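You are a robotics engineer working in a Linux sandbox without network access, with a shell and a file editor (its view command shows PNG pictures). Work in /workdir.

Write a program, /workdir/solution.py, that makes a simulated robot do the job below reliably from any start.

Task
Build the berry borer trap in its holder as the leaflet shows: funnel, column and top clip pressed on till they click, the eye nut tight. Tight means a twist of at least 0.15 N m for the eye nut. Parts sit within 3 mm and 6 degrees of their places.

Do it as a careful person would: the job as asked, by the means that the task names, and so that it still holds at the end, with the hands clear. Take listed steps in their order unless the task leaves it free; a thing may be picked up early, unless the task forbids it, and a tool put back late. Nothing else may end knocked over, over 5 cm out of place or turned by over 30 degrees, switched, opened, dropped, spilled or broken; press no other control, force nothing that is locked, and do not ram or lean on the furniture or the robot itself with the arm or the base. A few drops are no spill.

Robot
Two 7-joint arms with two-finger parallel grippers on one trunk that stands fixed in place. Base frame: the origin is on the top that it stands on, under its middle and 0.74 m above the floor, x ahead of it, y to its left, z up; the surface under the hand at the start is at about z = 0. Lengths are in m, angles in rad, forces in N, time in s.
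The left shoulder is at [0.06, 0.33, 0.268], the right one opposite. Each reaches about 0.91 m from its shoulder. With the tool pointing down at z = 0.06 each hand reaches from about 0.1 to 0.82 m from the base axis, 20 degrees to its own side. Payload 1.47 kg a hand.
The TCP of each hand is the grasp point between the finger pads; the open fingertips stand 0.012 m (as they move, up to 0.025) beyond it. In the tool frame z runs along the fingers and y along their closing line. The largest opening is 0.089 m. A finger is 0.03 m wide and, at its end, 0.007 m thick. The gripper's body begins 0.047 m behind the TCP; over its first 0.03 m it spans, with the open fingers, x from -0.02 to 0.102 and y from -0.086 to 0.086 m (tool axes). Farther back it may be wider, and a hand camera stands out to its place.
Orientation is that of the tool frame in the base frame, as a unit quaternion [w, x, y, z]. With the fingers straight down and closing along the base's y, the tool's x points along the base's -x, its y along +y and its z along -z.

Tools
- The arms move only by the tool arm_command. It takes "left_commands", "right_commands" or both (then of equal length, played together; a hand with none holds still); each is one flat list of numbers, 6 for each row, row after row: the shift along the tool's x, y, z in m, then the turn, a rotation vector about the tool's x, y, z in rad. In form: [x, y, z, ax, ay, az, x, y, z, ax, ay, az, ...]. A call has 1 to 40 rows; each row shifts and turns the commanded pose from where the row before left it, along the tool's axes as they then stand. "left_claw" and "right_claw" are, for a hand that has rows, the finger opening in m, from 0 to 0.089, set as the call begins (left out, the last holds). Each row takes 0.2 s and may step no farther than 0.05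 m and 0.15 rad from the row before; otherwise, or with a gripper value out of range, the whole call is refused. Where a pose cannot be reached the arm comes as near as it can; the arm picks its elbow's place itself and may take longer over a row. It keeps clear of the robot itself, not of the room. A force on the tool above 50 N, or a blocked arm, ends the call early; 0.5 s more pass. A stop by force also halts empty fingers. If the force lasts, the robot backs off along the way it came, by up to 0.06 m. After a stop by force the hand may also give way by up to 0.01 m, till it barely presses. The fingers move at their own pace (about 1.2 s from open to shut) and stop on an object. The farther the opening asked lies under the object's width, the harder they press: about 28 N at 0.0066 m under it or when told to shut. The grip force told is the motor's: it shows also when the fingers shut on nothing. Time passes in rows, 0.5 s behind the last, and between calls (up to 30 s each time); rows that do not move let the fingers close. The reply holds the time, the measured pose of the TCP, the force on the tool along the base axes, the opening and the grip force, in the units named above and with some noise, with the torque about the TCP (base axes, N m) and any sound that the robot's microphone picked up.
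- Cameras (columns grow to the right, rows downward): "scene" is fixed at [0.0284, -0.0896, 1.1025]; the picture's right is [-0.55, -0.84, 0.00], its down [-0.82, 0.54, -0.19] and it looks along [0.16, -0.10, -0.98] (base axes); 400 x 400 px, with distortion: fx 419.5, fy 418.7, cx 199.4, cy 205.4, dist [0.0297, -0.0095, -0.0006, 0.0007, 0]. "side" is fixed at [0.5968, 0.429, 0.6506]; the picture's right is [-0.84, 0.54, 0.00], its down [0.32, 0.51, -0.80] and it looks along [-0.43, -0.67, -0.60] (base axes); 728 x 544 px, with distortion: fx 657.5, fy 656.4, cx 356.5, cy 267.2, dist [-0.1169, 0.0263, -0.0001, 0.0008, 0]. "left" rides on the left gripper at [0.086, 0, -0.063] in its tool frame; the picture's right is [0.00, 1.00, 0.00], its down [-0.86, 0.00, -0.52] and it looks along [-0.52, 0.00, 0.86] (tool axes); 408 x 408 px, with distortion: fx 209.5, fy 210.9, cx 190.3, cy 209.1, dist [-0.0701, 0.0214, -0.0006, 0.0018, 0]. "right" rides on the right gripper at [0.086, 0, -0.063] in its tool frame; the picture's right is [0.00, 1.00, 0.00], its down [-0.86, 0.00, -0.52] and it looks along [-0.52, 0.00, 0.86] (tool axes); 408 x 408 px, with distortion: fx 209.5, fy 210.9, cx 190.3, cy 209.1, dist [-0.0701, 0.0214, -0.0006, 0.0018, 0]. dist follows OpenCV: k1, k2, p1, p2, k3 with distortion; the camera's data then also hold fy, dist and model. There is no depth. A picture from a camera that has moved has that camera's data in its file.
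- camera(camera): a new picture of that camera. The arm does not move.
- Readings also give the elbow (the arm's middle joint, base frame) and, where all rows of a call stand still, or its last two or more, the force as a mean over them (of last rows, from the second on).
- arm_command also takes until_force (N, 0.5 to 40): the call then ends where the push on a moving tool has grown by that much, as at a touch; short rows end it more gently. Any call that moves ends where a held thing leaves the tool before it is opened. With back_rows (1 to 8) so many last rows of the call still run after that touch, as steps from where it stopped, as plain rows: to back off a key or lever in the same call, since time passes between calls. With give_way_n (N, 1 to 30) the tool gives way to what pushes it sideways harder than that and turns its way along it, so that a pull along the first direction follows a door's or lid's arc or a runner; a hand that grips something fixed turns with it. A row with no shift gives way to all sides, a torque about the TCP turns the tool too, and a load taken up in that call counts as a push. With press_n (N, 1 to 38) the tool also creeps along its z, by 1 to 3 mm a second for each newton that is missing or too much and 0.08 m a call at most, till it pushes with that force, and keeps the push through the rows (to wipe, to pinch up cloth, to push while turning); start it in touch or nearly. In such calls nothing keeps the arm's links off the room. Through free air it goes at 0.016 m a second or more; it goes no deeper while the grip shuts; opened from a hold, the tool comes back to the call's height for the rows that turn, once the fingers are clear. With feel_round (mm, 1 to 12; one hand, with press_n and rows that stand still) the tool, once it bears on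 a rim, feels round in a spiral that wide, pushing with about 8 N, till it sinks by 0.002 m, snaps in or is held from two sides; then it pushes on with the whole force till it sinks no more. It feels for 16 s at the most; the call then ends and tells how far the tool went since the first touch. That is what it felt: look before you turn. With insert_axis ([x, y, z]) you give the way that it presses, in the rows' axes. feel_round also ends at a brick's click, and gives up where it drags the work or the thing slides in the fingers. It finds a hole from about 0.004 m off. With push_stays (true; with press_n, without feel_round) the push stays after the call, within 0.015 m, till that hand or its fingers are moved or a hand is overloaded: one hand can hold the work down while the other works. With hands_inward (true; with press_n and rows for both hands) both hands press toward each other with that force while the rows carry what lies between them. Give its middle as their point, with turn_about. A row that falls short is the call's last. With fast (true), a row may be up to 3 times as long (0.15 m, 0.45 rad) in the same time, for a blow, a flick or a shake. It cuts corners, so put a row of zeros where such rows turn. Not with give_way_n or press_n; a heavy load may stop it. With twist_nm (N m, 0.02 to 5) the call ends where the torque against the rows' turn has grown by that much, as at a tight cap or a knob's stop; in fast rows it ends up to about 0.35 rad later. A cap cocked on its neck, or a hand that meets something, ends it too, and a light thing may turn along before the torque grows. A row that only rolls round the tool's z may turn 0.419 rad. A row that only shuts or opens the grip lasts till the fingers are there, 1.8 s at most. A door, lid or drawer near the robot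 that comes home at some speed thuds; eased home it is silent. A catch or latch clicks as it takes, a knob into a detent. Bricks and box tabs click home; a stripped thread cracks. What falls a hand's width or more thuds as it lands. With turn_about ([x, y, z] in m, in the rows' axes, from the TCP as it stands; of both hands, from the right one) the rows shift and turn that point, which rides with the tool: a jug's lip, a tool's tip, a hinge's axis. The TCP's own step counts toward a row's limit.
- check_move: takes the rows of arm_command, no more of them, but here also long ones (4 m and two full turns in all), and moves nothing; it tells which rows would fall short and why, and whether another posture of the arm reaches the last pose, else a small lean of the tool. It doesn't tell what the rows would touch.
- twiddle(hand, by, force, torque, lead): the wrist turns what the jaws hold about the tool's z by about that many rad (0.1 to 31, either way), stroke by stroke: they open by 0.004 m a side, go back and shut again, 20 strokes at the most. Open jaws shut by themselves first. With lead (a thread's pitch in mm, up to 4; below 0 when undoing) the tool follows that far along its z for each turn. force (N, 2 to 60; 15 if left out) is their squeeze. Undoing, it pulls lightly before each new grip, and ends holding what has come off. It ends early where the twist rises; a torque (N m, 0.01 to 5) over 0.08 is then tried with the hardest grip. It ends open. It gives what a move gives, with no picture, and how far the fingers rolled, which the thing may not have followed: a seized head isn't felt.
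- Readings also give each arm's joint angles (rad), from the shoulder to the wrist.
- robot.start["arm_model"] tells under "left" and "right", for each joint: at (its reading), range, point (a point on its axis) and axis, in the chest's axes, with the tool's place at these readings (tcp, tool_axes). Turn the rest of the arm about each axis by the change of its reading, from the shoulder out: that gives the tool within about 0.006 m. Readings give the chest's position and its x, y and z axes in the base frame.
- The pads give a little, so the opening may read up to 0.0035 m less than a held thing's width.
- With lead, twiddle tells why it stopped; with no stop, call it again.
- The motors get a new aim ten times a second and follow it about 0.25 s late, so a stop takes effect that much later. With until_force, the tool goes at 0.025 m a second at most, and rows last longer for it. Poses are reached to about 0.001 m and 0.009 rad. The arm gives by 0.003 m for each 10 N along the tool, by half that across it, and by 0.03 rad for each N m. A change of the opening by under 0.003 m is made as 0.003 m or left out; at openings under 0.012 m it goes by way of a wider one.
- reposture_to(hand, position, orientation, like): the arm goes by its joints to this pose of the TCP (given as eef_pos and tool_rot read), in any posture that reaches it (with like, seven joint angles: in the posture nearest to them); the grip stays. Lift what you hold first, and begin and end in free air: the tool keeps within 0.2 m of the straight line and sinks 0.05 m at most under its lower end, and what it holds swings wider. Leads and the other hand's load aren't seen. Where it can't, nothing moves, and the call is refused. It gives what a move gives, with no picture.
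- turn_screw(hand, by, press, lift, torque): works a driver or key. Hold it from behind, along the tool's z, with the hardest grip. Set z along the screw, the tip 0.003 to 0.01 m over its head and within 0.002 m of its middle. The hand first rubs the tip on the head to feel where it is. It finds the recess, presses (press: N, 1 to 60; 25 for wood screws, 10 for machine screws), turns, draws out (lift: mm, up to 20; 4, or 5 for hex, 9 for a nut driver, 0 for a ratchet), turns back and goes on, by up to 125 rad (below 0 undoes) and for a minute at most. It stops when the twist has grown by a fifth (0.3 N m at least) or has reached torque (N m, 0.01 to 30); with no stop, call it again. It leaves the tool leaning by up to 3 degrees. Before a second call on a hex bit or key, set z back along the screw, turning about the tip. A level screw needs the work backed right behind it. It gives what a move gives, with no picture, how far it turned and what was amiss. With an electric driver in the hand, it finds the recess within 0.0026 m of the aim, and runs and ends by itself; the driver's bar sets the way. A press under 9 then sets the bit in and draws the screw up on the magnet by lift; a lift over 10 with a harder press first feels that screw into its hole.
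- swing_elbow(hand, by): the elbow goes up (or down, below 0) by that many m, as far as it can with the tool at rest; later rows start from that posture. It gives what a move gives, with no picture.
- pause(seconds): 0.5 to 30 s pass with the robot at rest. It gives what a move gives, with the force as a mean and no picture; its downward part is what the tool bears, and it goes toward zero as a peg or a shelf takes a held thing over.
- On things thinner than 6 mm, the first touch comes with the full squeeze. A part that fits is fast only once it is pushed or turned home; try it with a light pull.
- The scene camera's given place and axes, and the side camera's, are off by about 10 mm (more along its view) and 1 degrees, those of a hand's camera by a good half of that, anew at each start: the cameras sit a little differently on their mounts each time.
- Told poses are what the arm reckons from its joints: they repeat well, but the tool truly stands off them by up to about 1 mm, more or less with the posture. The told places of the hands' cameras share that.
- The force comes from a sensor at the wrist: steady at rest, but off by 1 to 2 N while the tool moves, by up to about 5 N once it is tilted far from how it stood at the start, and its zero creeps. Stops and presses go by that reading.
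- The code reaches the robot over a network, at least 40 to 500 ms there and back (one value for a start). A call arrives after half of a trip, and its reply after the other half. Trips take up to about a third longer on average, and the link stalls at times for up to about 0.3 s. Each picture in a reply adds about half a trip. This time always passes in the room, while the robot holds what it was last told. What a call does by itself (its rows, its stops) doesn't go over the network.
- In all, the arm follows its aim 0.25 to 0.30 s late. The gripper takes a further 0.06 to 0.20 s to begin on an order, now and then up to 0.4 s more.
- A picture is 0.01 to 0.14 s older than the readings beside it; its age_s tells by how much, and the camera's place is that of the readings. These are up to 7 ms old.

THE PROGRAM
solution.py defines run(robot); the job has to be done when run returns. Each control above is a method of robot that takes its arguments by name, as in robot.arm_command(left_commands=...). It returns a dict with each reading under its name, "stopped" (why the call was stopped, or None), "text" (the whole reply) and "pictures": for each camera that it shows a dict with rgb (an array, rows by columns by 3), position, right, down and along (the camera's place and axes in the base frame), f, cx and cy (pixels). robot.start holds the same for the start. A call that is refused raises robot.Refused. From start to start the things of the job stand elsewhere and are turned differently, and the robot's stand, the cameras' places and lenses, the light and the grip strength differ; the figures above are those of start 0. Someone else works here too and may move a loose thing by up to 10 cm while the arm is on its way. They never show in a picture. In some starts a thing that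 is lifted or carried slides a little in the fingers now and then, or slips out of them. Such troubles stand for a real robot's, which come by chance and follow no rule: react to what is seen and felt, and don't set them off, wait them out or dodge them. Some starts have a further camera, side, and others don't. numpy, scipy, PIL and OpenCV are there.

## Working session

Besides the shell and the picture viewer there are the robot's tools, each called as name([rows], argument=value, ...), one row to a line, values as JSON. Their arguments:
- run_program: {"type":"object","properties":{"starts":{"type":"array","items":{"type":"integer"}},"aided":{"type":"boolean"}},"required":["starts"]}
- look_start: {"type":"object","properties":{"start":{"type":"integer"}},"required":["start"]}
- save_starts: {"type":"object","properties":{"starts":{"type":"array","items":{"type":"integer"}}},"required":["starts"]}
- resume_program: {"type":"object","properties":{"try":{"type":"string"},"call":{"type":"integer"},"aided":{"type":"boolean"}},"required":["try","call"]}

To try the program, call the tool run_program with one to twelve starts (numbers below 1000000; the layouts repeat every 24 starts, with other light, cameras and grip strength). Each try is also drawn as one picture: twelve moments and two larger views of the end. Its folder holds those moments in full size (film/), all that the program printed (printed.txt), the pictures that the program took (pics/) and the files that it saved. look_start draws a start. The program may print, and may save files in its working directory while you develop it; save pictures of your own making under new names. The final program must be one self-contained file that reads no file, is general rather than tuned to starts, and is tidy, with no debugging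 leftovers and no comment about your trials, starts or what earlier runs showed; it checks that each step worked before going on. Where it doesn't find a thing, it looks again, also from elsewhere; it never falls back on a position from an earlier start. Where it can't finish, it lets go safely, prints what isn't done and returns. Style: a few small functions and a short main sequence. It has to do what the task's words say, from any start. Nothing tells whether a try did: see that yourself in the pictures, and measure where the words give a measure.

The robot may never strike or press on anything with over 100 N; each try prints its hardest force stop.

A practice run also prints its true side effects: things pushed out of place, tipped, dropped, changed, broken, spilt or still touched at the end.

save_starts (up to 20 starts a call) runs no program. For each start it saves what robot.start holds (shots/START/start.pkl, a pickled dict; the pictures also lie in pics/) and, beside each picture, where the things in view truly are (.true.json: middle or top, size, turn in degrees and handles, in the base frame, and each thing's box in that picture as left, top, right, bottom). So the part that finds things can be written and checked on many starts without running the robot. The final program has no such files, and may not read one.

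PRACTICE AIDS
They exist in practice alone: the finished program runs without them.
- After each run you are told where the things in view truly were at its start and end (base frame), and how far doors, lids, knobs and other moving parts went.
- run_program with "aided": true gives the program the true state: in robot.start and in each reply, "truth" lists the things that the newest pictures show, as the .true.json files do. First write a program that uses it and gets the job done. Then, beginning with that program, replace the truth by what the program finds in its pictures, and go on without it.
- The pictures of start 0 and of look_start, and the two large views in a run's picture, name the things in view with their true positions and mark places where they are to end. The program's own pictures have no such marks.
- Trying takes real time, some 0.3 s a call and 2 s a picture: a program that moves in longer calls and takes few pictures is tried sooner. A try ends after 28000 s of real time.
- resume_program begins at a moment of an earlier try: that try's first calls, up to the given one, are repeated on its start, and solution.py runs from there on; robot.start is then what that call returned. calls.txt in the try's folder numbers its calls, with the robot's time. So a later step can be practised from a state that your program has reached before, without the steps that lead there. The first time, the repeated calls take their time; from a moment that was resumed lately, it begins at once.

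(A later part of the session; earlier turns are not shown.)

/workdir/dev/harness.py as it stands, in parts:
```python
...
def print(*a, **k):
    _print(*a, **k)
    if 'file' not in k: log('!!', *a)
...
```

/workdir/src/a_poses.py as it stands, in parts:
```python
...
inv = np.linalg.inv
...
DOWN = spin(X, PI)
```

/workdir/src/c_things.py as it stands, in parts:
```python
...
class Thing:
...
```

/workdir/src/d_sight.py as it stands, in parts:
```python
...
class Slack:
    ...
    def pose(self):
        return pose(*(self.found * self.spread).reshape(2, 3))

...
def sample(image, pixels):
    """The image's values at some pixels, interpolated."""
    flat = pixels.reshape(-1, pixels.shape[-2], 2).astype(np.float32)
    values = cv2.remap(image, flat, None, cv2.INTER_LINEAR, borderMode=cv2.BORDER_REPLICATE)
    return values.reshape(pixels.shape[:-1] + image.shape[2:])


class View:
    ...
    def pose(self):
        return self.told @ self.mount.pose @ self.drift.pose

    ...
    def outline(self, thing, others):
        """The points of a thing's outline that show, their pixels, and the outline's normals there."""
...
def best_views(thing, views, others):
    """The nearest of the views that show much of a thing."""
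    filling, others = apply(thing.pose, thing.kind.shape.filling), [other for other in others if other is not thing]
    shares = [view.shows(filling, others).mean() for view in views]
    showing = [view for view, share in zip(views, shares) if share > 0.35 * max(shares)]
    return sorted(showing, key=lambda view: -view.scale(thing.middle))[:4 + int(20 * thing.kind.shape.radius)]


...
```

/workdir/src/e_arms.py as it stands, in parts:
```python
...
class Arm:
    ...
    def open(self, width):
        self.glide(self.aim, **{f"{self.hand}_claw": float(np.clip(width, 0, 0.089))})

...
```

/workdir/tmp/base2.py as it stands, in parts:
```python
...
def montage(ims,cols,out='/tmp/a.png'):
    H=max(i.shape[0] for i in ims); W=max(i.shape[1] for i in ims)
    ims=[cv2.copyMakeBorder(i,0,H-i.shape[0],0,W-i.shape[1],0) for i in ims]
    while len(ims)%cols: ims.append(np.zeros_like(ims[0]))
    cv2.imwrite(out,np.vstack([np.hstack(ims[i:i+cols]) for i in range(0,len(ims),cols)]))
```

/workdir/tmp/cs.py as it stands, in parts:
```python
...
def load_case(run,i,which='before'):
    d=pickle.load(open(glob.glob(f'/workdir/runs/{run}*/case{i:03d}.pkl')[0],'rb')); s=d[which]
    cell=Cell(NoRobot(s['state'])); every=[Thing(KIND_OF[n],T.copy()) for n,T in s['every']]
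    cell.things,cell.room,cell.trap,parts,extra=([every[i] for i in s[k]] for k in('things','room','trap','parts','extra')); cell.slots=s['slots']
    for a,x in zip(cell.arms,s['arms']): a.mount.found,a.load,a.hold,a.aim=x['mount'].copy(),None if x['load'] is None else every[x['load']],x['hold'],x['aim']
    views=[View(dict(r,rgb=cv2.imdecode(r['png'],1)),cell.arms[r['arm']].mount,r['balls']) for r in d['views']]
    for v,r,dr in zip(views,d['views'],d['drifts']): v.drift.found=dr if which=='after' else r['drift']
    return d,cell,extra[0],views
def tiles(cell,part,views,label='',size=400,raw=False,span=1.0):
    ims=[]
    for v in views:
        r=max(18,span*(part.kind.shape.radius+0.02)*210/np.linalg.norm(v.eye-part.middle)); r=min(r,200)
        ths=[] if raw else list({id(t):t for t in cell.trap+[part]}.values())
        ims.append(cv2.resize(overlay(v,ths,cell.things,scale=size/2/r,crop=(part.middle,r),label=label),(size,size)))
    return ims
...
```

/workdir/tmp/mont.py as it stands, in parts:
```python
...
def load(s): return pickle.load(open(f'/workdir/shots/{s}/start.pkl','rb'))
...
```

```bash
cd /workdir; cat src/a_poses.py src/b_shapes.py src/c_things.py
```

```text
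"""Build the berry borer trap in its holder.

Every thing is a small solid model whose edges are fitted to the pictures of the hand cameras.
One hand sets a part while the other watches from the side, so the part is aligned to its seat
as both are seen; a part that lies the wrong way round is passed from hand to hand.
"""
import copy
import itertools
from dataclasses import dataclass
from functools import cached_property
from operator import itemgetter

import cv2
import numpy as np
from scipy import ndimage
from scipy.sparse.csgraph import dijkstra
from scipy.spatial.distance import cdist
from scipy.spatial.transform import Rotation

PI = np.pi
MM = 0.001
DEG = PI / 180
X, Y, Z = np.eye(3)
FIRST = itemgetter(0)


class Trouble(Exception):
    """A step did not go as planned."""


# ---------------------------------------------------------------- poses (4 x 4 matrices, or stacks of them)

def unit(v):
    return v / np.linalg.norm(v, axis=-1, keepdims=True)


def pose(position=(0, 0, 0), turn=(0, 0, 0)):
    """The pose at a position, turned by a rotation vector or a rotation matrix."""
    T = np.eye(4)
    T[:3, :3] = turn if np.ndim(turn) == 2 else cv2.Rodrigues(np.array(turn, float))[0]
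    T[:3, 3] = position
    return T


def shift(x=0.0, y=0.0, z=0.0):
    return pose((x, y, z))


def spin(axis, angle):
    return pose(turn=axis * angle)


def spins(count):
    return np.array([spin(Z, 2 * PI * k / count) for k in range(count)])


inv = np.linalg.inv


def apply(T, points):
    return points @ T[:3, :3].T + T[:3, 3]


def turn_of(T):
    return Rotation.from_matrix(T[..., :3, :3]).as_rotvec()


def lean_of(T, upright=Z):
    """The angle between a pose's z axis and a direction."""
    return np.arccos(np.clip(T[..., :3, 2] @ upright, -1, 1))


def gap(A, B):
    """Distance and angle between two poses."""
    distance, chord = np.linalg.norm((A - B)[..., :3, 3], axis=-1), np.linalg.norm((A - B)[..., :3, :3], axis=(-2, -1))
    return distance, 2 * np.arcsin(np.minimum(chord / 8 ** 0.5, 1))


def is_near(A, B):
    """Whether a hand may go from one pose to another without a new plan."""
    distance, angle = gap(A, B)
    return distance < 0.02 and angle < 0.2


def between(A, B, share):
    """The pose that share of the straight way from A to B."""
    return pose(A[:3, 3] + share * (B[:3, 3] - A[:3, 3]), (A @ pose(turn=share * turn_of(inv(A) @ B)))[:3, :3])


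DOWN = spin(X, PI)


# ---------------------------------------------------------------- solids

def polygon(corners):
    angles = np.arange(corners) * 2 * PI / corners
    return np.c_[np.cos(angles), np.sin(angles)] / 2


SQUARE, ROUND, DISC = np.array([[1, -1], [1, 1], [-1, 1], [-1, -1]]) / 2, polygon(24), polygon(48)


def loft(outline, *levels):
    """A convex solid: an outline, scaled and lifted by each (size, z) of levels. Sizes in mm."""
    return np.array([np.c_[outline * size, np.full(len(outline), z)] for size, z in levels]) * MM


def box(x, y, z):
    """A box between the given bounds, in mm."""
    return loft(SQUARE * [x[1] - x[0], y[1] - y[0]] + [sum(x) / 2, sum(y) / 2], (1, z[0]), (1, z[1]))


def fourfold(*solids):
    return [apply(turn, solid) for turn in spins(4) for solid in solids]


def tube(outer, inner, z):
    return fourfold(box((inner / 2, outer / 2), (-outer / 2, outer / 2), z))


def hoop(radius, thickness, z):
    """A ring that stands in the x-z plane, as twelve straight pieces."""
    section = loft(polygon(12), (thickness, 0))[0] + radius * MM * X
    sections = [apply(shift(z=z * MM) @ spin(Y, -k * PI / 6), section) for k in range(13)]
    return [np.array(pair) for pair in zip(sections, sections[1:])]


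def bounding_planes(solid):
    """The planes (normal, offset) of a solid's bottom, its sides and its top."""
    ahead = np.roll(solid, -1, 1)
    sides = np.cross(ahead[:-1] - solid[1:], ahead[1:] - solid[:-1]).reshape(-1, 3)
    caps = np.cross(solid[[0, -1], 1] - solid[[0, -1], 0], solid[[0, -1], 2] - solid[[0, -1], 1])
    normals = unit(np.vstack([-caps[0], sides, caps[1]]))
    return np.c_[normals, (normals @ solid.reshape(-1, 3).T).max(1)]


def edges_of(solid):
    """Each edge as (from, to, index of one face, index of the other)."""
    rings, corners = solid.shape[:2]

    def face(ring, corner):
        return min(1 + ring * corners + corner % corners, 1 + (rings - 1) * corners) if ring >= 0 else 0

    for ring, corner in itertools.product(range(rings), range(corners)):
        yield solid[ring, corner], solid[ring, (corner + 1) % corners], face(ring - 1, corner), face(ring, corner)
        if ring < rings - 1:
            yield solid[ring, corner], solid[ring + 1, corner], face(ring, corner - 1), face(ring, corner)


class Shape:
    """A union of convex solids."""

    def __init__(self, *solids):
        self.solids = solids
        planes = [bounding_planes(solid) for solid in solids]
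        self.normals, self.offsets = np.vstack(planes)[:, :3], np.vstack(planes)[:, 3]
        self.starts = np.cumsum([0] + [len(p) for p in planes[:-1]])
        self.corners = np.vstack([solid.reshape(-1, 3) for solid in solids])
        self.low, self.high = self.corners.min(0), self.corners.max(0)
        self.middle, self.radius = (self.low + self.high) / 2, np.linalg.norm(self.high - self.low) / 2

    def box_distance(self, points):
        x, y, z = outside = np.abs(points - self.middle).T - (self.high - self.middle)[:, None]
        return np.sqrt((np.maximum(outside, 0) ** 2).sum(0)) + np.minimum(np.maximum(x, np.maximum(y, z)), 0)

    def distance(self, points):
        """A close lower bound of each point's distance, below zero inside."""
        return np.maximum.reduceat(points @ self.normals.T - self.offsets, self.starts, axis=1).min(1)

    def hides(self, points, eye, margin):
        """Whether the shape, grown by a margin, lies between each point and the eye."""
        rate = (eye - points) @ self.normals.T + 1e-12
        share = (self.offsets + margin - points @ self.normals.T) / rate
        enter = np.maximum.reduceat(np.where(rate < 0, share, 0), self.starts, axis=1)
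        leave = np.minimum.reduceat(np.where(rate > 0, share, 1), self.starts, axis=1)
        return (np.maximum(enter, 0) < np.minimum(leave, 1)).any(1)

    @cached_property
    def edges(self):
        """Points along the free edges, each with its edge's direction and the normals of its two faces."""
        samples = []
        for solid, start in zip(self.solids, self.starts):
            for a, b, i, j in edges_of(solid):
                count = max(1, round(np.linalg.norm(b - a) / (1 * MM + self.radius / 40)))
                faces = self.normals[start + i], self.normals[start + j]
                samples += [(a + (b - a) * (k + 0.5) / count, unit(b - a), *faces) for k in range(count)]
        points, along, first, second = samples = np.array(samples).transpose(1, 0, 2)
        free = [self.distance(points + 0.2 * MM * (one - 0.4 * other)) > 0
                for one, other in ((first, second), (second, first))]
        return samples[:, free[0] & free[1]]

    def outline(self, eye):
        """The edge points that show from the eye as a contour or a sharp crease, and their directions."""
        points, along, first, second = self.edges
        a, b = ((eye - points) * first).sum(1), ((eye - points) * second).sum(1)
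        crease = (np.minimum(a, b) > 0) & ((first * second).sum(1) < 0.5)
        index = np.flatnonzero((a * b < 0) | crease)
        index = index[~self.hides(points[index], eye, -0.1 * MM)]
        return points[index], along[index]

    @cached_property
    def filling(self):
        """Points spread through the inside."""
        points = np.random.default_rng(0).uniform(self.low, self.high, (4000, 3))
        return points[self.distance(points) < 0][:60]

    @cached_property
    def balls(self):
        """Balls (x, y, z, radius) that cover the shape."""
        points = np.vstack([self.corners, self.edges[0]])
        cells = np.unique(np.floor((points - self.middle) / (0.3 * self.radius)), axis=0, return_inverse=True)[1]
        groups = [points[cells.ravel() == cell] for cell in range(cells.max() + 1)]
        return np.array([(*g.mean(0), np.linalg.norm(g - g.mean(0), axis=1).max()) for g in groups])


# ---------------------------------------------------------------- the gripper

def tip_depth(width):
    """How far the fingertips stand beyond the TCP at this opening."""
    return np.sqrt(0.055 ** 2 - (width / 2 - 0.009) ** 2) - 0.030


def hand_balls(width):
    """Balls (x, y, z, radius) that cover the gripper at each opening, in the tool frame; the last two, its camera."""
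    width = np.asarray(width)
    finger = [(x, 3.5, -z, 3.5) for x in (-11.5, -4, 4, 11.5) for z in (3.5, 11, 19)]
    finger += [(x, 8, -z, 8) for x in (-7, 7) for z in (28, 40)] + [(0, 12, -52, 16), (0, 24, -70, 16)]
    finger = np.array(finger) * MM + np.stack([0 * width, width / 2, tip_depth(width), 0 * width], -1)[..., None, :]
    body = np.array([(0, y * side, z, r) for side in (1, -1) for y, z, r in ((20, -68, 24), (22, -95, 36))]
                    + [(0, 0, -130, 50), (-40, 0, -85, 28), (58, 0, -88, 14), (91, 0, -70, 22)]) * MM
    return np.concatenate([finger, finger * [1, -1, 1, 1], np.broadcast_to(body, np.shape(width) + body.shape)], -2)


def carried(poses, balls):
    """Balls given in a frame, at each pose of that frame."""
    centres = balls[..., :3] @ np.swapaxes(poses[..., :3, :3], -1, -2) + poses[..., None, :3, 3]
    return np.concatenate([centres, np.broadcast_to(balls[..., 3:], centres.shape[:-1] + (1,))], -1)


def room_between(balls, others):
    """The least distance between two sets of balls, for each row of them."""
    if others.ndim == 2:
        distances = cdist(others[:, :3], balls[..., :3].reshape(-1, 3)) - others[:, 3:]
        return (distances.min(0).reshape(balls.shape[:-1]) - balls[..., 3]).min(-1)
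    offsets = balls[..., None, :3] - others[..., None, :, :3]
    return (np.sqrt(np.einsum("...i,...i", offsets, offsets)) - balls[..., 3:] - others[..., None, :, 3]).min((-1, -2))


def room_among(balls, things, enough=0.05):
    """The least distance between a set of balls and some things, for each row of balls."""
    rows = balls.reshape(-1, *balls.shape[-2:])
    least = np.full(len(rows), enough)
    for thing in things:
        bulk, reach = thing.kind.bulk, rows[..., 3] + thing.kind.berth
        room = cdist(apply(thing.pose, bulk.middle[None]), rows.reshape(-1, 4)[:, :3]).reshape(reach.shape) - bulk.radius - reach
        for distance in (bulk.box_distance, bulk.distance):
            near = (room < least[:, None]) & (least[:, None] > -0.01)
            if near.any():
                room[near] = np.maximum(room[near], distance(apply(inv(thing.pose), rows[near][:, :3])) - reach[near])
        least = np.minimum(least, room.min(1))
    return least.reshape(balls.shape[:-2])


# ---------------------------------------------------------------- the things of the job

GRIP = np.dtype([("tool", float, (4, 4)), ("width", float), ("cost", float)])  # tool: its pose in the thing's frame
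AJAR = 14 * MM  # how much wider than a thing the fingers open


@dataclass(eq=False)
class Kind:
    """A kind of thing, in its own frame: z up from its foot."""
    name: str
    shape: Shape
    colour: list = None
    symmetry: int = 4  # how many turns about z look alike
    tilts: tuple = ((0, 0),)  # the ways it can lie, the usual one first: degrees about z, then degrees of tipping
    pinches: tuple = ()  # where fingers can hold it: (x, z, closing axis, width, bite, cost), in mm
    rolls: bool = False  # whether it can roll about z between the fingers
    berth: float = 0.0  # how much wider the arms keep from it
    bulk: Shape = None  # what the arms keep from, where that is more than what is seen

    def __post_init__(self):
        self.bulk = self.bulk or self.shape

    @cached_property
    def rests(self):
        """Its poses at rest on the bench, with its middle over the origin."""
        turns = [spin(X, tip * DEG) @ spin(Z, about * DEG) @ pose(-self.shape.middle) for about, tip in self.tilts]
        return [shift(z=-apply(turn, self.bulk.corners)[:, 2].min()) @ turn for turn in turns]

    @cached_property
    def grips(self):
        """Grips from all sides of each pinch that leave the rest of the thing untouched."""
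        grips = []
        for x, z, axis, width, bite, cost in self.pinches:
            straight = pose((x * MM, 0, z * MM), np.c_[np.cross(axis, -Z), axis, -Z])
            for angle, flip, aside, share in itertools.product(range(0, 360, 15), spins(2), (0, -9, 9), (1, 0.55)):
                tip = straight @ spin(Y, angle * DEG) @ flip @ shift(aside * MM, 0, share * bite * MM)
                grips.append((tip @ shift(z=-tip_depth(width * MM)), width * MM,
                              cost + 0.04 * abs(aside) + 1.2 * (1 - share)))
        grips = np.array(grips, GRIP)
        hands = [carried(grips["tool"] @ shift(z=-back), hand_balls(grips["width"] + wider))
                 for back, wider in ((0, 2 * MM), (0, AJAR), (12 * MM, AJAR), (25 * MM, AJAR))]
        return grips[room_among(np.concatenate(hands, 1), [Thing(self, np.eye(4))], 2 * MM) > 0.2 * MM]


@dataclass(eq=False)
class Thing:
    kind: Kind
    pose: np.ndarray

    @property
    def middle(self):
        return apply(self.pose, self.kind.shape.middle)

    @property
    def name(self):
        return self.kind.name


# Colours against the bench's, as logarithms of brightness, red to green and yellow to blue:
# the mean and the spread of each shade, the most telling shade first.
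WHITE = [((0.45, -0.1, -0.17), (0.45, 0.07, 0.08))]
BLACK = [((-0.6, -0.11, -0.2), (0.3, 0.07, 0.09)), ((-1.3, -0.06, -0.18), (0.35, 0.12, 0.11))]
STEEL = [((0.05, -0.18, -0.3), (0.45, 0.07, 0.1))]
GREEN = [((-0.3, -0.6, -0.05), (0.55, 0.22, 0.15))]
RED = [((-0.4, 0.85, 0.32), (0.5, 0.3, 0.2))]
YELLOW = [((-0.15, 0.07, 0.85), (0.5, 0.1, 0.3))]
WOOD = [((0.57, 0.015, 0.12), (0.22, 0.06, 0.07))]
DARK_WOOD = [((0.2, 0.15, 0.3), (0.3, 0.1, 0.13))]
BENCH_COLOUR = (4.7, 0.1, 0.17), (0.6, 0.11, 0.15)

HOLDER = Kind("holder", Shape(*tube(110, 51.6, (8, 33)), loft(SQUARE, (106, 0), (106, 8.1))), WOOD)
RACK = Kind("rack", Shape(box((-35, 35), (-90, 90), (0, 20))), DARK_WOOD, 2)
SHEET = shift(0, -0.0962, 0.003) @ spin(X, 60.7 * DEG)
LEAFLET = Kind("leaflet", Shape(apply(SHEET, box((-210, 210), (0, 302), (-2, 0)))), WHITE, 1, berth=6 * MM,
               bulk=Shape(np.array([box((-210, 210), (-97, 97), (0, 0))[0], box((-210, 210), (50, 56), (267, 267))[0]])))
JAR = Kind("catch jar", Shape(*tube(50, 44.6, (0, 62)), loft(SQUARE, (48, 0), (48, 4))), WHITE,
           tilts=((0, 0), (0, 90), (0, 180)), pinches=((0, 50, Y, 50, 14, 0), (0, 14, Y, 50, 14, 0.5)))
STRAINER = Kind("lift strainer", Shape(*tube(42, 36, (0, 9)), loft(SQUARE, (40, 0), (40, 2)),
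                                       loft(ROUND, (6, 1), (6, 62)), loft(ROUND, (9, 61), (13, 63), (13, 76), (9, 78))),
                GREEN, tilts=((0, 0), (0, 102)), rolls=True,
                pinches=((0, 70, Y, 13, 8, 0), (0, 30, Y, 6, 10, 0.5), (0, 4.5, Y, 42, 8, 1)))
FUNNEL = Kind("funnel", Shape(loft(SQUARE, (57, 0), (57, 14.4)), loft(DISC, (43, 14), (43, 23.6)),
                              loft(DISC, (43, 23.5), (134, 49.7)), loft(SQUARE, (26, 48), (26, 50)),
                              loft(SQUARE, (17, 49), (17, 66.4), (13.5, 68.2)),
                              *fourfold(box((0, 65.3), (-5, 5), (48.7, 50)), box((62.3, 65.3), (-4.8, 4.8), (49, 76)),
                                        box((52, 65.3), (1.8, 4.8), (49, 76)), box((52, 65.3), (-4.8, -1.8), (49, 76)))),
              RED, tilts=((0, 0), (0, 52), (0, 180)), pinches=((0, 60, Y, 17, 8.5, 0), (0, 7, Y, 57, 6, 0.5)))
COLUMN = Kind("column", Shape(*tube(24, 18.4, (0, 85)), *fourfold(box((11, 18), (1.85, 4.85), (0, 73)),
                                                                 box((11, 18), (-4.85, -1.85), (0, 73)))),
              BLACK, tilts=((0, 90), (45, 90), (0, 0), (0, 180)),
              pinches=((0, 60, Y, 36, 10, 0), (0, 42, Y, 36, 10, 0.3), (0, 18, Y, 36, 10, 0.5), (15, 30, Y, 9.7, 2.3, 1.5)))
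VANE = Kind("vane", Shape(box((-24.5, 24.5), (-1.5, 1.5), (0, 72))), RED, 2, tilts=((0, 90),),
            pinches=((0, 56, Y, 3, 12, 0), (0, 16, Y, 3, 12, 0.5), (0, 18, X, 49, 1.6, 1), (0, 54, X, 49, 1.6, 1)))
SLOT_PITCH = 36 * MM
SLOTS = [shift(0, (k - 1.5) * SLOT_PITCH, 4 * MM) for k in range(4)]
ROW = Kind("row of vanes", Shape(*[apply(slot, box((-24.5, 24.5), (-1.5, 1.5), (16, 72))) for slot in SLOTS]), RED, 2,
           bulk=RACK.shape)
VIAL = Kind("lure vial", Shape(loft(ROUND, (16, 0), (16, 42)), loft(ROUND, (14, 41), (14, 50.3), (10.6, 52))), YELLOW + WHITE, 12,
            tilts=((0, 0), (0, 90), (0, 180)), pinches=((0, 37, Y, 16, 7, 0), (0, 10, Y, 16, 7, 0.5)))
CLIP = Kind("top clip", Shape(loft(SQUARE, (31, 0), (31, 33)), loft(ROUND, (6, 32), (6, 57)),
                              *fourfold(box((0, 28), (-4, 4), (0, 3.5)))),
            WHITE, tilts=((0, 0), (0, 112), (45, 90)), rolls=True, pinches=((0, 22, Y, 31, 12, 0), (0, 48, Y, 6, 8, 0.8)))
ROOF = Kind("rain roof", Shape(loft(DISC, (136, 0), (136, 3), (38, 20)), loft(ROUND, (30, 19), (30, 31))), GREEN, 12,
            tilts=((0, 0), (0, 152), (0, 180)), pinches=((0, 27, Y, 30, 5.5, 0),))
NUT = Kind("eye nut", Shape(loft(ROUND, (22, 0), (22, 13)), *hoop(11, 6, 24.2)), STEEL, 2, tilts=((0, 110), (0, 0)), rolls=True,
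           pinches=((0, 26, Y, 6, 9, 0), *[(0, 7, unit(X + k * 0.18 * Y), 22, 7, 0.5 + k * k) for k in (0, 1, -1)]))

BENCH = Kind("bench", Shape(box((-2000, 2000), (-2000, 2000), (-100, 0))))
CLUTTER = Kind("whatever is not yet found", Shape(box((250, 2000), (-2000, 2000), (0, 280))))
WALL = Kind("wall", Shape(box((-2000, 2000), (0, 300), (0, 650))))
MAST = Kind("camera mast", Shape(loft(ROUND, (104, 0), (104, 50), (70, 88)), box((-118, 55), (-27, 27), (82, 108)),
                                 apply(shift(-0.02, 0, 0.1) @ spin(Y, -0.38), box((-25, 25), (-22, 22), (0, 900)))),
            berth=5 * MM)
```

```bash
cd /workdir; cat dev/harness.py; cat tmp/sn.py; cat tmp/cs.py; cat tmp/ed.py; cat tmp/sum.sh
```

```text
# ================================================================ dev harness (not in the final program)
import json, pickle, time, os, sys, traceback, glob
np.set_printoptions(precision=4, suppress=True, linewidth=200)
KIND_OF = {v.name: v for v in list(globals().values()) if isinstance(v, Kind)}
DEV = dict(resume=None, stop=None, n=0, parts=[], cases=0, after=None, t0=time.process_time())
_trace = None
def log(*a):
    global _trace
    if _trace is None: _trace = open('trace.txt', 'w')
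    print(*a, file=_trace, flush=True)
def stack_names():
    return '>'.join(f.name for f in traceback.extract_stack()[:-2] if f.name in globals() or f.name in dir(Arm) + dir(Cell))
class Tap:
    def __init__(s, robot): s.robot, s.start, s.Refused = robot, robot.start, robot.Refused
    def __getattr__(s, name):
        f = getattr(s.robot, name)
        def g(**k):
            who = stack_names().split('mount>')[-1].split('survey>')[-1].replace('>go_to_any>travel','>go').replace('>glide','').replace('persist>', '').replace('set_part>', '').replace('>go_by_joints', '').replace('>call', '').replace('>steer', '').replace('>find_way>go_by_joints', '')
            hand = k.get('hand') or k.get('camera') or ('left' if 'left_commands' in k else 'right')
            opts = {a: (np.round(b, 4).tolist() if not isinstance(b, str) else b) for a, b in k.items() if a not in ('hand', 'camera', 'position', 'orientation', 'like') and 'commands' not in a}
            rows = np.reshape(k.get(hand + '_commands', []), (-1, 6))
            if len(rows) > 1 or rows.any(): opts['rows'] = f"{len(rows)}:{(rows.sum(0)[:3] * 1000).round(1).tolist()}{(rows.sum(0)[3:] / DEG).round(1).tolist()}"
            cpu = time.process_time() - DEV.get('cpu', 0); last = DEV.get('last', s.start)
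            leg = dict(hand=hand, left=last['left_joint angles'], right=last['right_joint angles'], like=k.get('like'), w=(last['left_width'], last['right_width']))
            try: r = f(**k)
            except s.robot.Refused as e:
                if name == 'reposture_to': print(json.dumps(dict(leg, refused=str(e))), file=open('legs.txt', 'a'))
                log('   REFUSED', name, hand, who, str(e)[:160]); raise
            finally: DEV['cpu'] = time.process_time()
            if name == 'reposture_to': print(json.dumps(dict(leg, dt=r['clock'] - last['clock'] - min(cpu, 30), got=r[hand + '_joint angles'])), file=open('legs.txt', 'a'))
            if name != 'camera': DEV['last'] = r
            DEV['n'] += 1
            extra = ''
            if name != 'camera':
                extra = f"t{r['clock']:.0f} p{(np.array(r[hand + '_eef_pos']) * 1000).round(1).tolist()} w{r[hand + '_width'] * 1000:.1f} F{r[hand + '_force']}" + (f" T{r[hand + '_wrist_torque']}" if 'twist_nm' in k or name == 'twiddle' else '')
                notes = [l for l in r['text'].splitlines() if not l.startswith(('left_', 'right_', 'chest', 'clock', 'truth')) and 'joints allow' not in l]
                extra += ' ' + ' | '.join(notes).replace("the force on the tool changed by as much as was asked; the commanded pose now lies on the row's line, as far along as the tool got",'FORCE')[:260]
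            log(DEV['n'], name[:6], hand[0].upper(), who, opts or '', extra)
            return r
        return g
_view_init = View.__init__
def _init(self, picture, mount, robot_balls):
    _view_init(self, picture, mount, robot_balls)
    self.raw = dict({k: v for k, v in picture.items() if k != 'rgb'}, png=cv2.imencode('.png', picture['rgb'])[1], balls=robot_balls, n=DEV['n'])
View.__init__ = _init
def snapshot(cell, extra=()):
    every = list({id(t): t for t in cell.things + cell.room + cell.trap + DEV['parts'] + list(extra)}.values())
    ix = lambda ts: [every.index(t) for t in ts]
    return dict(every=[(t.name, t.pose.copy()) for t in every], things=ix(cell.things), room=ix(cell.room), trap=ix(cell.trap), parts=ix(DEV['parts']), extra=ix(extra),
                slots=cell.slots, state={k: v for k, v in cell.state.items() if k != 'pictures'}, n=DEV['n'],
                arms=[dict(mount=a.mount.found.copy(), load=every.index(a.load) if a.load else None, hold=a.hold, aim=a.aim, failures=list(a.failures)) for a in cell.arms])
def restore(cell, s):
    every = [Thing(KIND_OF[n], T.copy()) for n, T in s['every']]
    cell.things, cell.room, cell.trap, DEV['parts'], extra = ([every[i] for i in s[k]] for k in ('things', 'room', 'trap', 'parts', 'extra'))
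    cell.slots = s['slots']
    for a, d in zip(cell.arms, s['arms']):
        a.mount.found, a.load, a.hold, a.aim, a.failures = d['mount'].copy(), None if d['load'] is None else every[d['load']], d['hold'], d['aim'], d['failures']
    return extra
def pack(cell, views): return [dict(v.raw, arm=[a.mount for a in cell.arms].index(v.mount), drift=v.drift.found.copy()) for v in views]
def case(kind, cell, part, views, call, **more):
    d = dict(kind=kind, before=snapshot(cell, [part]), views=pack(cell, views), who=stack_names(), **more)
    before, t = part.pose.copy(), time.process_time()
    DEV['ratings'] = []
    result = call()
    d.update(after=snapshot(cell, [part]), result=result, drifts=[v.drift.found.copy() for v in views], ratings=DEV['ratings'])
    DEV['cases'] += 1
    pickle.dump(d, open(f"case{DEV['cases']:03d}.pkl", 'wb'))
    D = inv(before) @ part.pose
    log(f"   CASE {DEV['cases']} {kind} {part.name}: {result} ratings {np.round(DEV['ratings'], 2).tolist()} moved {((part.middle - apply(before, part.kind.shape.middle)) * 1000).round(1).tolist()} turned {(turn_of(D) / DEG).round(1).tolist()} cpu {time.process_time() - t:.1f}")
    return result
_search = search
def search(*a, **k):
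    r = _search(*a, **k); DEV.setdefault('ratings', []).append(r); return r
_see_again, _see_load, _is_seated, _survey, _mount, _run, _find = Cell.see_again, Cell.see_load, is_seated, Cell.survey, mount, run, Cell.find
Cell.see_again = lambda cell, part, views: case('again', cell, part, views, lambda: _see_again(cell, part, views))
Cell.see_load = lambda cell, arm, views: case('load', cell, arm.load, views, lambda: _see_load(cell, arm, views))
def is_seated(cell, step, part, views): return case('seated', cell, part, views, lambda: _is_seated(cell, step, part, views), step=DEV['step'])
_seek, _best_sighting = Cell.seek, best_sighting
def _dev_find(cell, kind, views):
    DEV['ratings'] = []; DEV['views'] = views; DEV['cell'] = cell
    thing = _find(cell, kind, views)
    log(f"   FOUND {thing.name} at {(thing.middle * 1000).round().tolist()} lean {lean_of(thing.pose) / DEG:.0f} best {max(DEV['ratings'], default=0):.2f} of {len(DEV['ratings'])}")
    return thing
Cell.find = _dev_find
def best_sighting(kind, places, spots, views, others):
    t, cell = time.process_time(), DEV['cell']
    rating, thing = _best_sighting(kind, places, spots, views, others)
    if thing:
        DEV['cases'] += 1; s = snapshot(cell, [thing]); views = views[:3] + views[3:][-9:]
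        pickle.dump(dict(kind='find', before=s, after=s, views=pack(cell, views), drifts=[v.drift.found.copy() for v in views], places=places, spots=spots, result=None, ratings=[rating], who=''), open(f"case{DEV['cases']:03d}.pkl", 'wb'))
        log(f"   CASE {DEV['cases']} SIGHT {kind.name} {rating:.2f} at {(thing.middle * 1000).round().tolist()} lean {lean_of(thing.pose) / DEG:.0f} spots {len(spots)} cpu {time.process_time() - t:.0f}")
    return rating, thing
_steer, _grasp = Arm.steer, grasp
def grasp(arm, part, grip):
    _grasp(arm, part, grip)
    if DEV.get('drop') and id(part) not in DEV.setdefault('dropped', set()):
        DEV['dropped'].add(id(part)); rng = DEV.setdefault('rng', np.random.default_rng(int(1e6 * abs(part.middle[0])) + DEV.get('seed', 0)))
        DEV['fuse'] = rng.choice([1, 1, 2, 2, 2, 3, 3, 4]) if rng.random() < DEV['drop'].get(part.name, DEV['drop'].get('*', 0)) else 0
def _dev_steer(arm, goal, control, **k):
    r = _steer(arm, goal, control, **k)
    if DEV.get('fuse') and arm.load and not arm.other.load:
        DEV['fuse'] -= 1
        if not DEV['fuse']:
            print(f"DROP {arm.load.name} from {(arm.load.middle * 1000).round().tolist()}")
            arm.open(arm.reading('width') + 0.012); arm.glide(arm.aim @ shift(z=-0.02)); arm.open(0)
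    return r
Arm.steer = _dev_steer
def _dev_survey(cell, kinds):
    if DEV['resume']:
        restore(cell, DEV['snap']); DEV['parts'].sort(key=lambda p: cell.trap.index(p) if p in cell.trap else 99)
    else:
        DEV['parts'] = _survey(cell, kinds)
        pickle.dump(dict(kind='survey', before=snapshot(cell, cell.trap), after=snapshot(cell, cell.trap), views=pack(cell, DEV['views']), drifts=[v.drift.found.copy() for v in DEV['views']], result=None, ratings=[], who=''), open('case000.pkl', 'wb'))
        log('   MOUNTS', [(a.mount.found * a.mount.spread * [1e3, 1e3, 1e3, 57, 57, 57]).round(1).tolist() for a in cell.arms])
    return DEV['parts']
Cell.survey = _dev_survey
class Halt(BaseException): pass
ALL_STEPS = list(STEPS)
def mount(cell, step, part):
    i = DEV['step'] = ALL_STEPS.index(step)
    if DEV['resume'] and i < DEV['resume'][1]: return
    DEV['cell'] = cell
    pickle.dump(snapshot(cell), open(f'snap{i:02d}.pkl', 'wb'))
    log(f"== STEP {i} {step.kind.name} after call {DEV['n']} clock {cell.state['clock']:.0f} cpu {time.process_time() - DEV['t0']:.0f}")
    if DEV['stop'] == i:
        if DEV['after']: DEV['after'](cell, step, part)
        raise Halt
    return _mount(cell, step, part)
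_print = print
def print(*a, **k):
    _print(*a, **k)
    if 'file' not in k: log('!!', *a)
def run(robot):
    tap = Tap(robot)
    if DEV['resume']:
        folder, i, *end = DEV['resume']
        DEV['snap'] = pickle.load(open(glob.glob(f'/workdir/runs/{folder}*/snap' + ('end' if end else f'{i:02d}') + '.pkl')[0], 'rb'))
        tap.start = dict(DEV['snap']['state'], **robot.start); DEV['n'] = DEV['snap']['n']; DEV['step'] = i
        if i: globals()['clear_holder'] = lambda *a: None
    try: _run(tap)
    except Halt: pass
    except Exception:
        log(traceback.format_exc()); raise
    finally:
        log(f"== END calls {DEV['n']} cpu {time.process_time() - DEV['t0']:.0f}")
        if 'cell' in DEV: pickle.dump(snapshot(DEV['cell']), open('snapend.pkl', 'wb'))
exec(open('/workdir/tmp/cs.py').read().split("if __name__")[0])
def load_snap(run,i):
    s=pickle.load(open(glob.glob(f'/workdir/runs/{run}*/snap{i if isinstance(i,str) else "%02d"%i}.pkl')[0],'rb'))
    cell=Cell(NoRobot(s['state'])); every=[Thing(KIND_OF[n],T.copy()) for n,T in s['every']]
    cell.things,cell.room,cell.trap,parts=([every[i] for i in s[k]] for k in('things','room','trap','parts')); cell.slots=s['slots']
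    for a,x in zip(cell.arms,s['arms']): a.mount.found,a.load,a.hold,a.aim,a.failures=x['mount'].copy(),None if x['load'] is None else every[x['load']],x['hold'],x['aim'],x['failures']
    return cell,parts
def topmap(cell,balls=(),out='/tmp/a.png',k=900):
    im=np.full((int(1.4*k),int(1.3*k),3),255,np.uint8); f=lambda p:np.stack([(p[...,0]+0.2)*k,(0.6-p[...,1])*k],-1).astype(np.int32)
    for t in cell.things+cell.room[1:2]:
        for so in t.kind.bulk.solids: cv2.polylines(im,[cv2.convexHull(f(apply(t.pose,so.reshape(-1,3))))],True,(0,0,0),1)
    for b in list(balls)+[a.chain.base[i] for a in cell.arms for i in(0,5)]: cv2.circle(im,tuple(map(int,f(b))),int(b[3]*k),(0,0,255),1)
    cv2.imwrite(out,im)
# view cases: cs.py RUN case [case...]
exec(open('/workdir/tmp/base2.py').read())
KIND_OF={v.name:v for v in KINDS}
class NoRobot:
    def __init__(s,st): s.start=st
def load_case(run,i,which='before'):
    d=pickle.load(open(glob.glob(f'/workdir/runs/{run}*/case{i:03d}.pkl')[0],'rb')); s=d[which]
    cell=Cell(NoRobot(s['state'])); every=[Thing(KIND_OF[n],T.copy()) for n,T in s['every']]
    cell.things,cell.room,cell.trap,parts,extra=([every[i] for i in s[k]] for k in('things','room','trap','parts','extra')); cell.slots=s['slots']
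    for a,x in zip(cell.arms,s['arms']): a.mount.found,a.load,a.hold,a.aim=x['mount'].copy(),None if x['load'] is None else every[x['load']],x['hold'],x['aim']
    views=[View(dict(r,rgb=cv2.imdecode(r['png'],1)),cell.arms[r['arm']].mount,r['balls']) for r in d['views']]
    for v,r,dr in zip(views,d['views'],d['drifts']): v.drift.found=dr if which=='after' else r['drift']
    return d,cell,extra[0],views
def tiles(cell,part,views,label='',size=400,raw=False,span=1.0):
    ims=[]
    for v in views:
        r=max(18,span*(part.kind.shape.radius+0.02)*210/np.linalg.norm(v.eye-part.middle)); r=min(r,200)
        ths=[] if raw else list({id(t):t for t in cell.trap+[part]}.values())
        ims.append(cv2.resize(overlay(v,ths,cell.things,scale=size/2/r,crop=(part.middle,r),label=label),(size,size)))
    return ims
if __name__=='__main__' and sys.argv[0].endswith('cs.py'):
    ims=[]; raw='raw' in sys.argv; args=[a for a in sys.argv[2:] if a!='raw']
    for i in args:
        d,cell,part,views=load_case(sys.argv[1],int(i),'after')
        ims+=tiles(cell,part,views[-4:],f"{i} {d['kind']} {np.round(d['ratings'][-1:],2)}")
        if raw: ims+=tiles(cell,part,views[-4:],'',raw=True)
    montage(ims,4)
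def sub(p,a,b):
    s=open(p).read(); assert s.count(a)==1,(p,a,s.count(a)); open(p,'w').write(s.replace(a,b))
def between_(p,a,b,new):
    s=open(p).read(); assert s.count(a)==1,(p,a,s.count(a)); i=s.index(a); j=s.index(b,i+1) if b else len(s); open(p,'w').write(s[:i]+new+s[j:])
A,B,C,D,E,F,G=['/workdir/src/'+f for f in 'a_poses.py b_shapes.py c_things.py d_sight.py e_arms.py f_cell.py g_job.py'.split()]
# sum.sh RUN : one line per start
for d in /workdir/runs/$1_*; do echo "$(basename $d): $(grep -c REFUSED $d/trace.txt) refusals; $(grep -E '== (STEP|END)' $d/trace.txt | tail -2 | tr '\n' ' ')"; done
```

```bash
cd /workdir; grep -E "CASE|!!|STEP|DROP|FOUND" runs/030_start114/trace.txt | cut -c1-190 | head -50; cat runs/030_start114/printed.txt | head -20
```

```text
   FOUND leaflet at [545.0, 45.0, 134.0] lean 0 best 0.49 of 1
   FOUND holder at [278.0, -71.0, 17.0] lean 0 best 0.52 of 1
   FOUND row of vanes at [325.0, -284.0, 48.0] lean 0 best 0.47 of 2
   FOUND funnel at [74.0, 149.0, 38.0] lean 0 best 0.39 of 1
   FOUND rain roof at [222.0, -431.0, 15.0] lean 0 best 0.61 of 1
   FOUND catch jar at [134.0, -78.0, 31.0] lean 0 best 0.53 of 2
   FOUND column at [511.0, -267.0, 18.0] lean 90 best 0.41 of 1
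   FOUND top clip at [242.0, -179.0, 28.0] lean 0 best 0.49 of 1
   FOUND lift strainer at [297.0, 132.0, 39.0] lean 0 best 0.45 of 1
   FOUND lure vial at [373.0, -73.0, 26.0] lean 0 best 0.62 of 1
   FOUND eye nut at [318.0, 22.0, 8.0] lean 110 best 0.50 of 1
   CASE 1 again eye nut: True ratings [0.45] moved [-0.2, 0.1, -0.0] turned [-0.0, -0.1, 0.0] cpu 0.2
== STEP 0 catch jar after call 38 clock 112 cpu 26
   CASE 2 again catch jar: True ratings [0.62] moved [-0.3, 0.0, -0.0] turned [0.1, 0.0, -0.1] cpu 0.1
!! the left hand got no hold of the catch jar
   CASE 3 again catch jar: False ratings [0.02] moved [1.3, -6.8, 0.0] turned [-0.1, -0.1, 45.2] cpu 0.2
!! the catch jar is not where it was
   CASE 4 SIGHT catch jar 0.64 at [172.0, 11.0, 31.0] lean 180 spots 1 cpu 4
   CASE 5 SIGHT catch jar 0.64 at [172.0, 11.0, 31.0] lean 180 spots 1 cpu 5
   CASE 6 again catch jar: True ratings [0.61] moved [0.2, 0.1, -0.0] turned [-0.2, -0.1, -0.1] cpu 0.1
!! DROP catch jar from [431.0, 83.0, 214.0]
!! the catch jar is not where it was
   CASE 7 SIGHT catch jar 0.02 at [275.0, -76.0, 39.0] lean 0 spots 1 cpu 0
   CASE 8 SIGHT catch jar 0.59 at [427.0, 112.0, 31.0] lean 180 spots 3 cpu 4
   CASE 9 SIGHT catch jar 0.64 at [427.0, 112.0, 31.0] lean 180 spots 1 cpu 6
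   CASE 10 again catch jar: True ratings [0.63] moved [-0.2, -0.1, 0.0] turned [-0.1, 0.0, 0.1] cpu 0.1
   CASE 11 load catch jar: True ratings [0.4] moved [0.8, -0.5, 0.5] turned [0.0, -0.2, 0.3] cpu 0.3
   CASE 12 load catch jar: True ratings [0.4] moved [-0.1, 0.1, -2.0] turned [0.2, 0.3, -0.5] cpu 0.3
   CASE 13 load catch jar: True ratings [0.46] moved [-0.1, 0.0, 0.4] turned [-0.1, -0.1, 0.2] cpu 0.4
   CASE 14 seated catch jar: True ratings [0.42] moved [-0.5, -0.6, -0.2] turned [-0.2, -0.0, 0.2] cpu 0.1
== STEP 1 lift strainer after call 128 clock 324 cpu 66
   CASE 15 again lift strainer: True ratings [0.47] moved [0.0, 0.1, -0.0] turned [0.0, -0.0, -0.1] cpu 0.2
   CASE 16 load lift strainer: True ratings [0.47, 0.47] moved [0.7, 0.1, 0.7] turned [-0.0, 0.1, 0.3] cpu 0.5
   CASE 17 load lift strainer: True ratings [0.46, 0.46] moved [-0.6, -0.2, 0.2] turned [0.3, -0.4, 0.3] cpu 0.7
!! the lift strainer catches 59 mm above its seat
   CASE 18 load lift strainer: True ratings [0.45, 0.45] moved [0.1, -0.5, -0.6] turned [-0.2, -0.9, -0.2] cpu 0.5
   CASE 19 load lift strainer: True ratings [0.46, 0.45] moved [-0.1, -0.5, 0.5] turned [0.2, 0.9, -0.1] cpu 0.7
!! the lift strainer catches 59 mm above its seat
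   CASE 20 load lift strainer: True ratings [0.49, 0.49] moved [0.4, -0.1, -0.5] turned [-0.3, 0.2, -0.1] cpu 0.6
   CASE 21 load lift strainer: True ratings [0.48, 0.48] moved [-0.2, -0.1, 0.8] turned [0.1, 0.3, -0.2] cpu 0.8
!! the lift strainer catches 60 mm above its seat
   CASE 22 load lift strainer: True ratings [0.45, 0.45] moved [0.4, -0.6, -0.2] turned [-0.1, -0.3, 0.3] cpu 0.5
   CASE 23 load lift strainer: True ratings [0.46, 0.46] moved [0.1, -0.2, 0.3] turned [-0.0, -0.1, 0.0] cpu 0.7
!! the lift strainer catches 60 mm above its seat
   CASE 24 load lift strainer: True ratings [0.46, 0.46] moved [-0.3, 0.5, -0.6] turned [-0.2, -0.3, -0.2] cpu 0.6
   CASE 25 load lift strainer: True ratings [0.47, 0.47] moved [0.1, 0.3, 0.5] turned [0.2, -0.4, 0.2] cpu 0.7
!! the lift strainer catches 59 mm above its seat
   CASE 26 load lift strainer: True ratings [0.48, 0.48] moved [-0.3, -0.1, -0.2] turned [0.1, -0.2, -0.3] cpu 0.5
   CASE 27 load lift strainer: True ratings [0.46, 0.46] moved [-0.5, -0.4, 0.3] turned [-0.0, 0.7, -0.2] cpu 0.8
!! the lift strainer catches 59 mm above its seat
the left hand got no hold of the catch jar
the catch jar is not where it was
DROP catch jar from [431.0, 83.0, 214.0]
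the catch jar is not where it was
the lift strainer catches 59 mm above its seat
the lift strainer catches 59 mm above its seat
the lift strainer catches 60 mm above its seat
the lift strainer catches 60 mm above its seat
the lift strainer catches 59 mm above its seat
the lift strainer catches 59 mm above its seat
the lift strainer catches 59 mm above its seat
the lift strainer catches 59 mm above its seat
the lift strainer could not be passed to the other hand
the lift strainer catches 59 mm above its seat
Stopped: the lift strainer could not be handled. Not done: lift strainer, funnel, column, vane, vane, vane, vane, lure vial, top clip, rain roof, eye nut.
```

```bash
cd /workdir; export OMP_NUM_THREADS=1 OPENBLAS_NUM_THREADS=1; cat tmp/base2.py; cat > tmp/j1.py <<'E'
exec(open('/workdir/tmp/sn.py').read())
ims=[]
for i in (2,5,6,9,10,14):
    d,cell,part,views=load_case('030_start114',i,'after')
    ims+=tiles(cell,part,views[-3:],str(i),size=300,raw=True)
montage(ims,4)
E
python3 tmp/j1.py
```

```text
import sys,glob,json,os,pickle,time
for f in sorted(glob.glob('/workdir/src/[a-y]_*.py')): exec(compile(open(f).read(),f,'exec'))
np.set_printoptions(precision=4,suppress=True,linewidth=170)
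KINDS=[v for v in list(globals().values()) if isinstance(v,Kind)]
def runlog(n,name='log.pkl'): return pickle.load(open(glob.glob(f'/workdir/runs/{n}*/{name}')[0],'rb'))
exec(open('/workdir/dev/truth.py').read())
def overlay(v,things,others=None,scale=2,crop=None,rot=True,label=''):
    im=cv2.resize((255*(np.clip(v.image[:,:,::-1],0,255)/255.)**0.8).astype(np.uint8),None,fx=scale,fy=scale,interpolation=cv2.INTER_CUBIC)
    for t in things:
        for u in v.outline(t,things if others is None else others)[1]: cv2.circle(im,tuple(int(round(8*((x+0.5)*scale-0.5))) for x in u),6,(255,255,0),-1,shift=3)
    if crop is not None:
        c=v.project(np.array(crop[0])[None])[0][0]; r=crop[1]; im=cv2.getRectSubPix(im,(int(2*r*scale),)*2,tuple(map(float,(c+0.5)*scale)))
    if rot and v.pose[2,1]>0: im=im[::-1,::-1]
    im=im.copy(); cv2.putText(im,str(label),(3,14),0,0.45,(0,255,255),1); return im
def montage(ims,cols,out='/tmp/a.png'):
    H=max(i.shape[0] for i in ims); W=max(i.shape[1] for i in ims)
    ims=[cv2.copyMakeBorder(i,0,H-i.shape[0],0,W-i.shape[1],0) for i in ims]
    while len(ims)%cols: ims.append(np.zeros_like(ims[0]))
    cv2.imwrite(out,np.vstack([np.hstack(ims[i:i+cols]) for i in range(0,len(ims),cols)]))
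```

View /tmp/a.png

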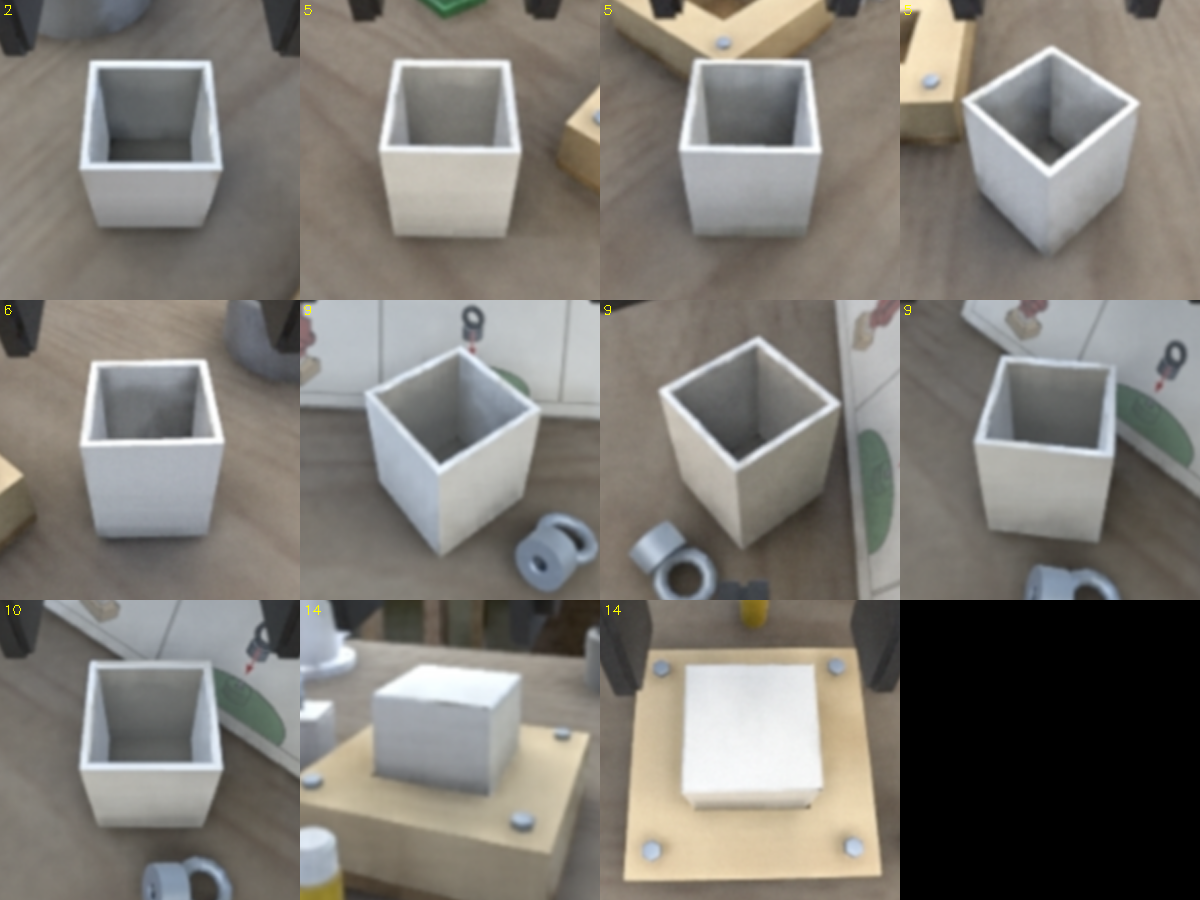

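```bash
cd /workdir; export OMP_NUM_THREADS=1 OPENBLAS_NUM_THREADS=1; cat > tmp/j2.py <<'E'
exec(open('/workdir/tmp/sn.py').read())
def ev(thing,views,others):
    s=n=0
    for v in views:
        _,px,nr=v.outline(thing,others)
        if len(px):
            x,y=nr.T; s+=(sample(v.edges,px)*np.c_[x*x-y*y,2*x*y]).sum(); n+=len(px)
    return np.array([s,n])
out={}
for r in sorted(glob.glob('/workdir/runs/029_*')+glob.glob('/workdir/runs/030_*')):
    run=os.path.basename(r)
    for l in open(r+'/trace.txt'):
        w=l.split()
        if w[:1]==['CASE'] and any(k in l for k in('catch jar','column','lure vial')):
            d=pickle.load(open(f'{r}/case{int(w[1]):03d}.pkl','rb'))
            if d['ratings'][-1]<0.17: continue
            globals()['glob']=glob
            d,cell,part,views=load_case(run+'/../'+run if 0 else run,int(w[1]),'after')
            others=[t for t in cell.things if t is not part]
            if d['kind']=='find': views=best_views(part,views,others)
            m=pose(part.kind.shape.middle)
            a=ev(part,views,others); b=ev(Thing(part.kind,part.pose@m@DOWN@inv(m)),views,others)
            dd=b-a
            out.setdefault((part.name,d['kind']),[]).append(f"{dd[0]-0.2*dd[1]:.0f}"+(f"({run[-3:]}:{w[1]} {dd[0]:.0f}/{dd[1]:.0f})" if dd[0]-0.2*dd[1]>0 else ''))
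for k,v in out.items(): print(k,' '.join(v))
E
python3 tmp/j2.py
```

```text
('catch jar', 'again') -27 -34 -25 -26 -38 -35 -37 -28 -35 -33 -36 21(rt6:2 38/84) -34 -4 -34 29(114:6 46/84) 31(114:10 48/84) -29 -45
('catch jar', 'load') -26 -44 -23 -61 -35 -42 -12 -47 -27 -47 -29 -45 -28 -43 -42 -48 -27 -52 -23 -49 -20 -26 4(rt6:3 4/0) 3(rt6:4 -13/-84) -9 -47 -38 -46 11(114:11 11/0) 7(114:12 -10/-84) -16 -27 -59 -31 -48
('catch jar', 'seated') -66 -66 -43 -38 -52 -52 -62 -69 -60 -58 -53 -25 -59 -7 -53 -64
('column', 'again') -38 -23 -33 -28 -43 -27 -31 -33 -28 -25 -34 -38 -24 -21 -24 -30 -34 -51
('column', 'load') -42 -49 -61 -80 -49 -83 -73 -79 -101 -58 -71 -62 -102 -43 -47 -70 -54 -93 -35 -86 -66 -59 -85 -55 -67 -73 -107 -100 -124
('column', 'seated') -60 -62 -41 -61 -59 -46 -23 -47 -44 -33 -42 -43 -50
('lure vial', 'again') -11 -14 -17 -21 -20 -13 -19 -17 -21 -10 -20 -22 -18
('lure vial', 'load') -31 -38 -19 -33 -27 -23 -17 -28 -20 -24 -24 -26 -18 -24 -24 -39 -18 -25 -9 -24 -28 -31 -25 -40
('lure vial', 'seated') -8 1(104:40 0/-4) -1 -13 -18 -6 -18 -22 -13 -12 -11 -9
('catch jar', 'find') 18(113:2 34/81) 59(113:3 126/336) 87(114:4 137/252) 132(114:5 199/336) 81(114:8 131/252) 121(114:9 188/336)
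('column', 'find') -33 -137 3(113:26 -1/-21) -8 -31 -22 -27 -16 -89 90(113:38 96/31) -26 -68 -47 -102 -165
```

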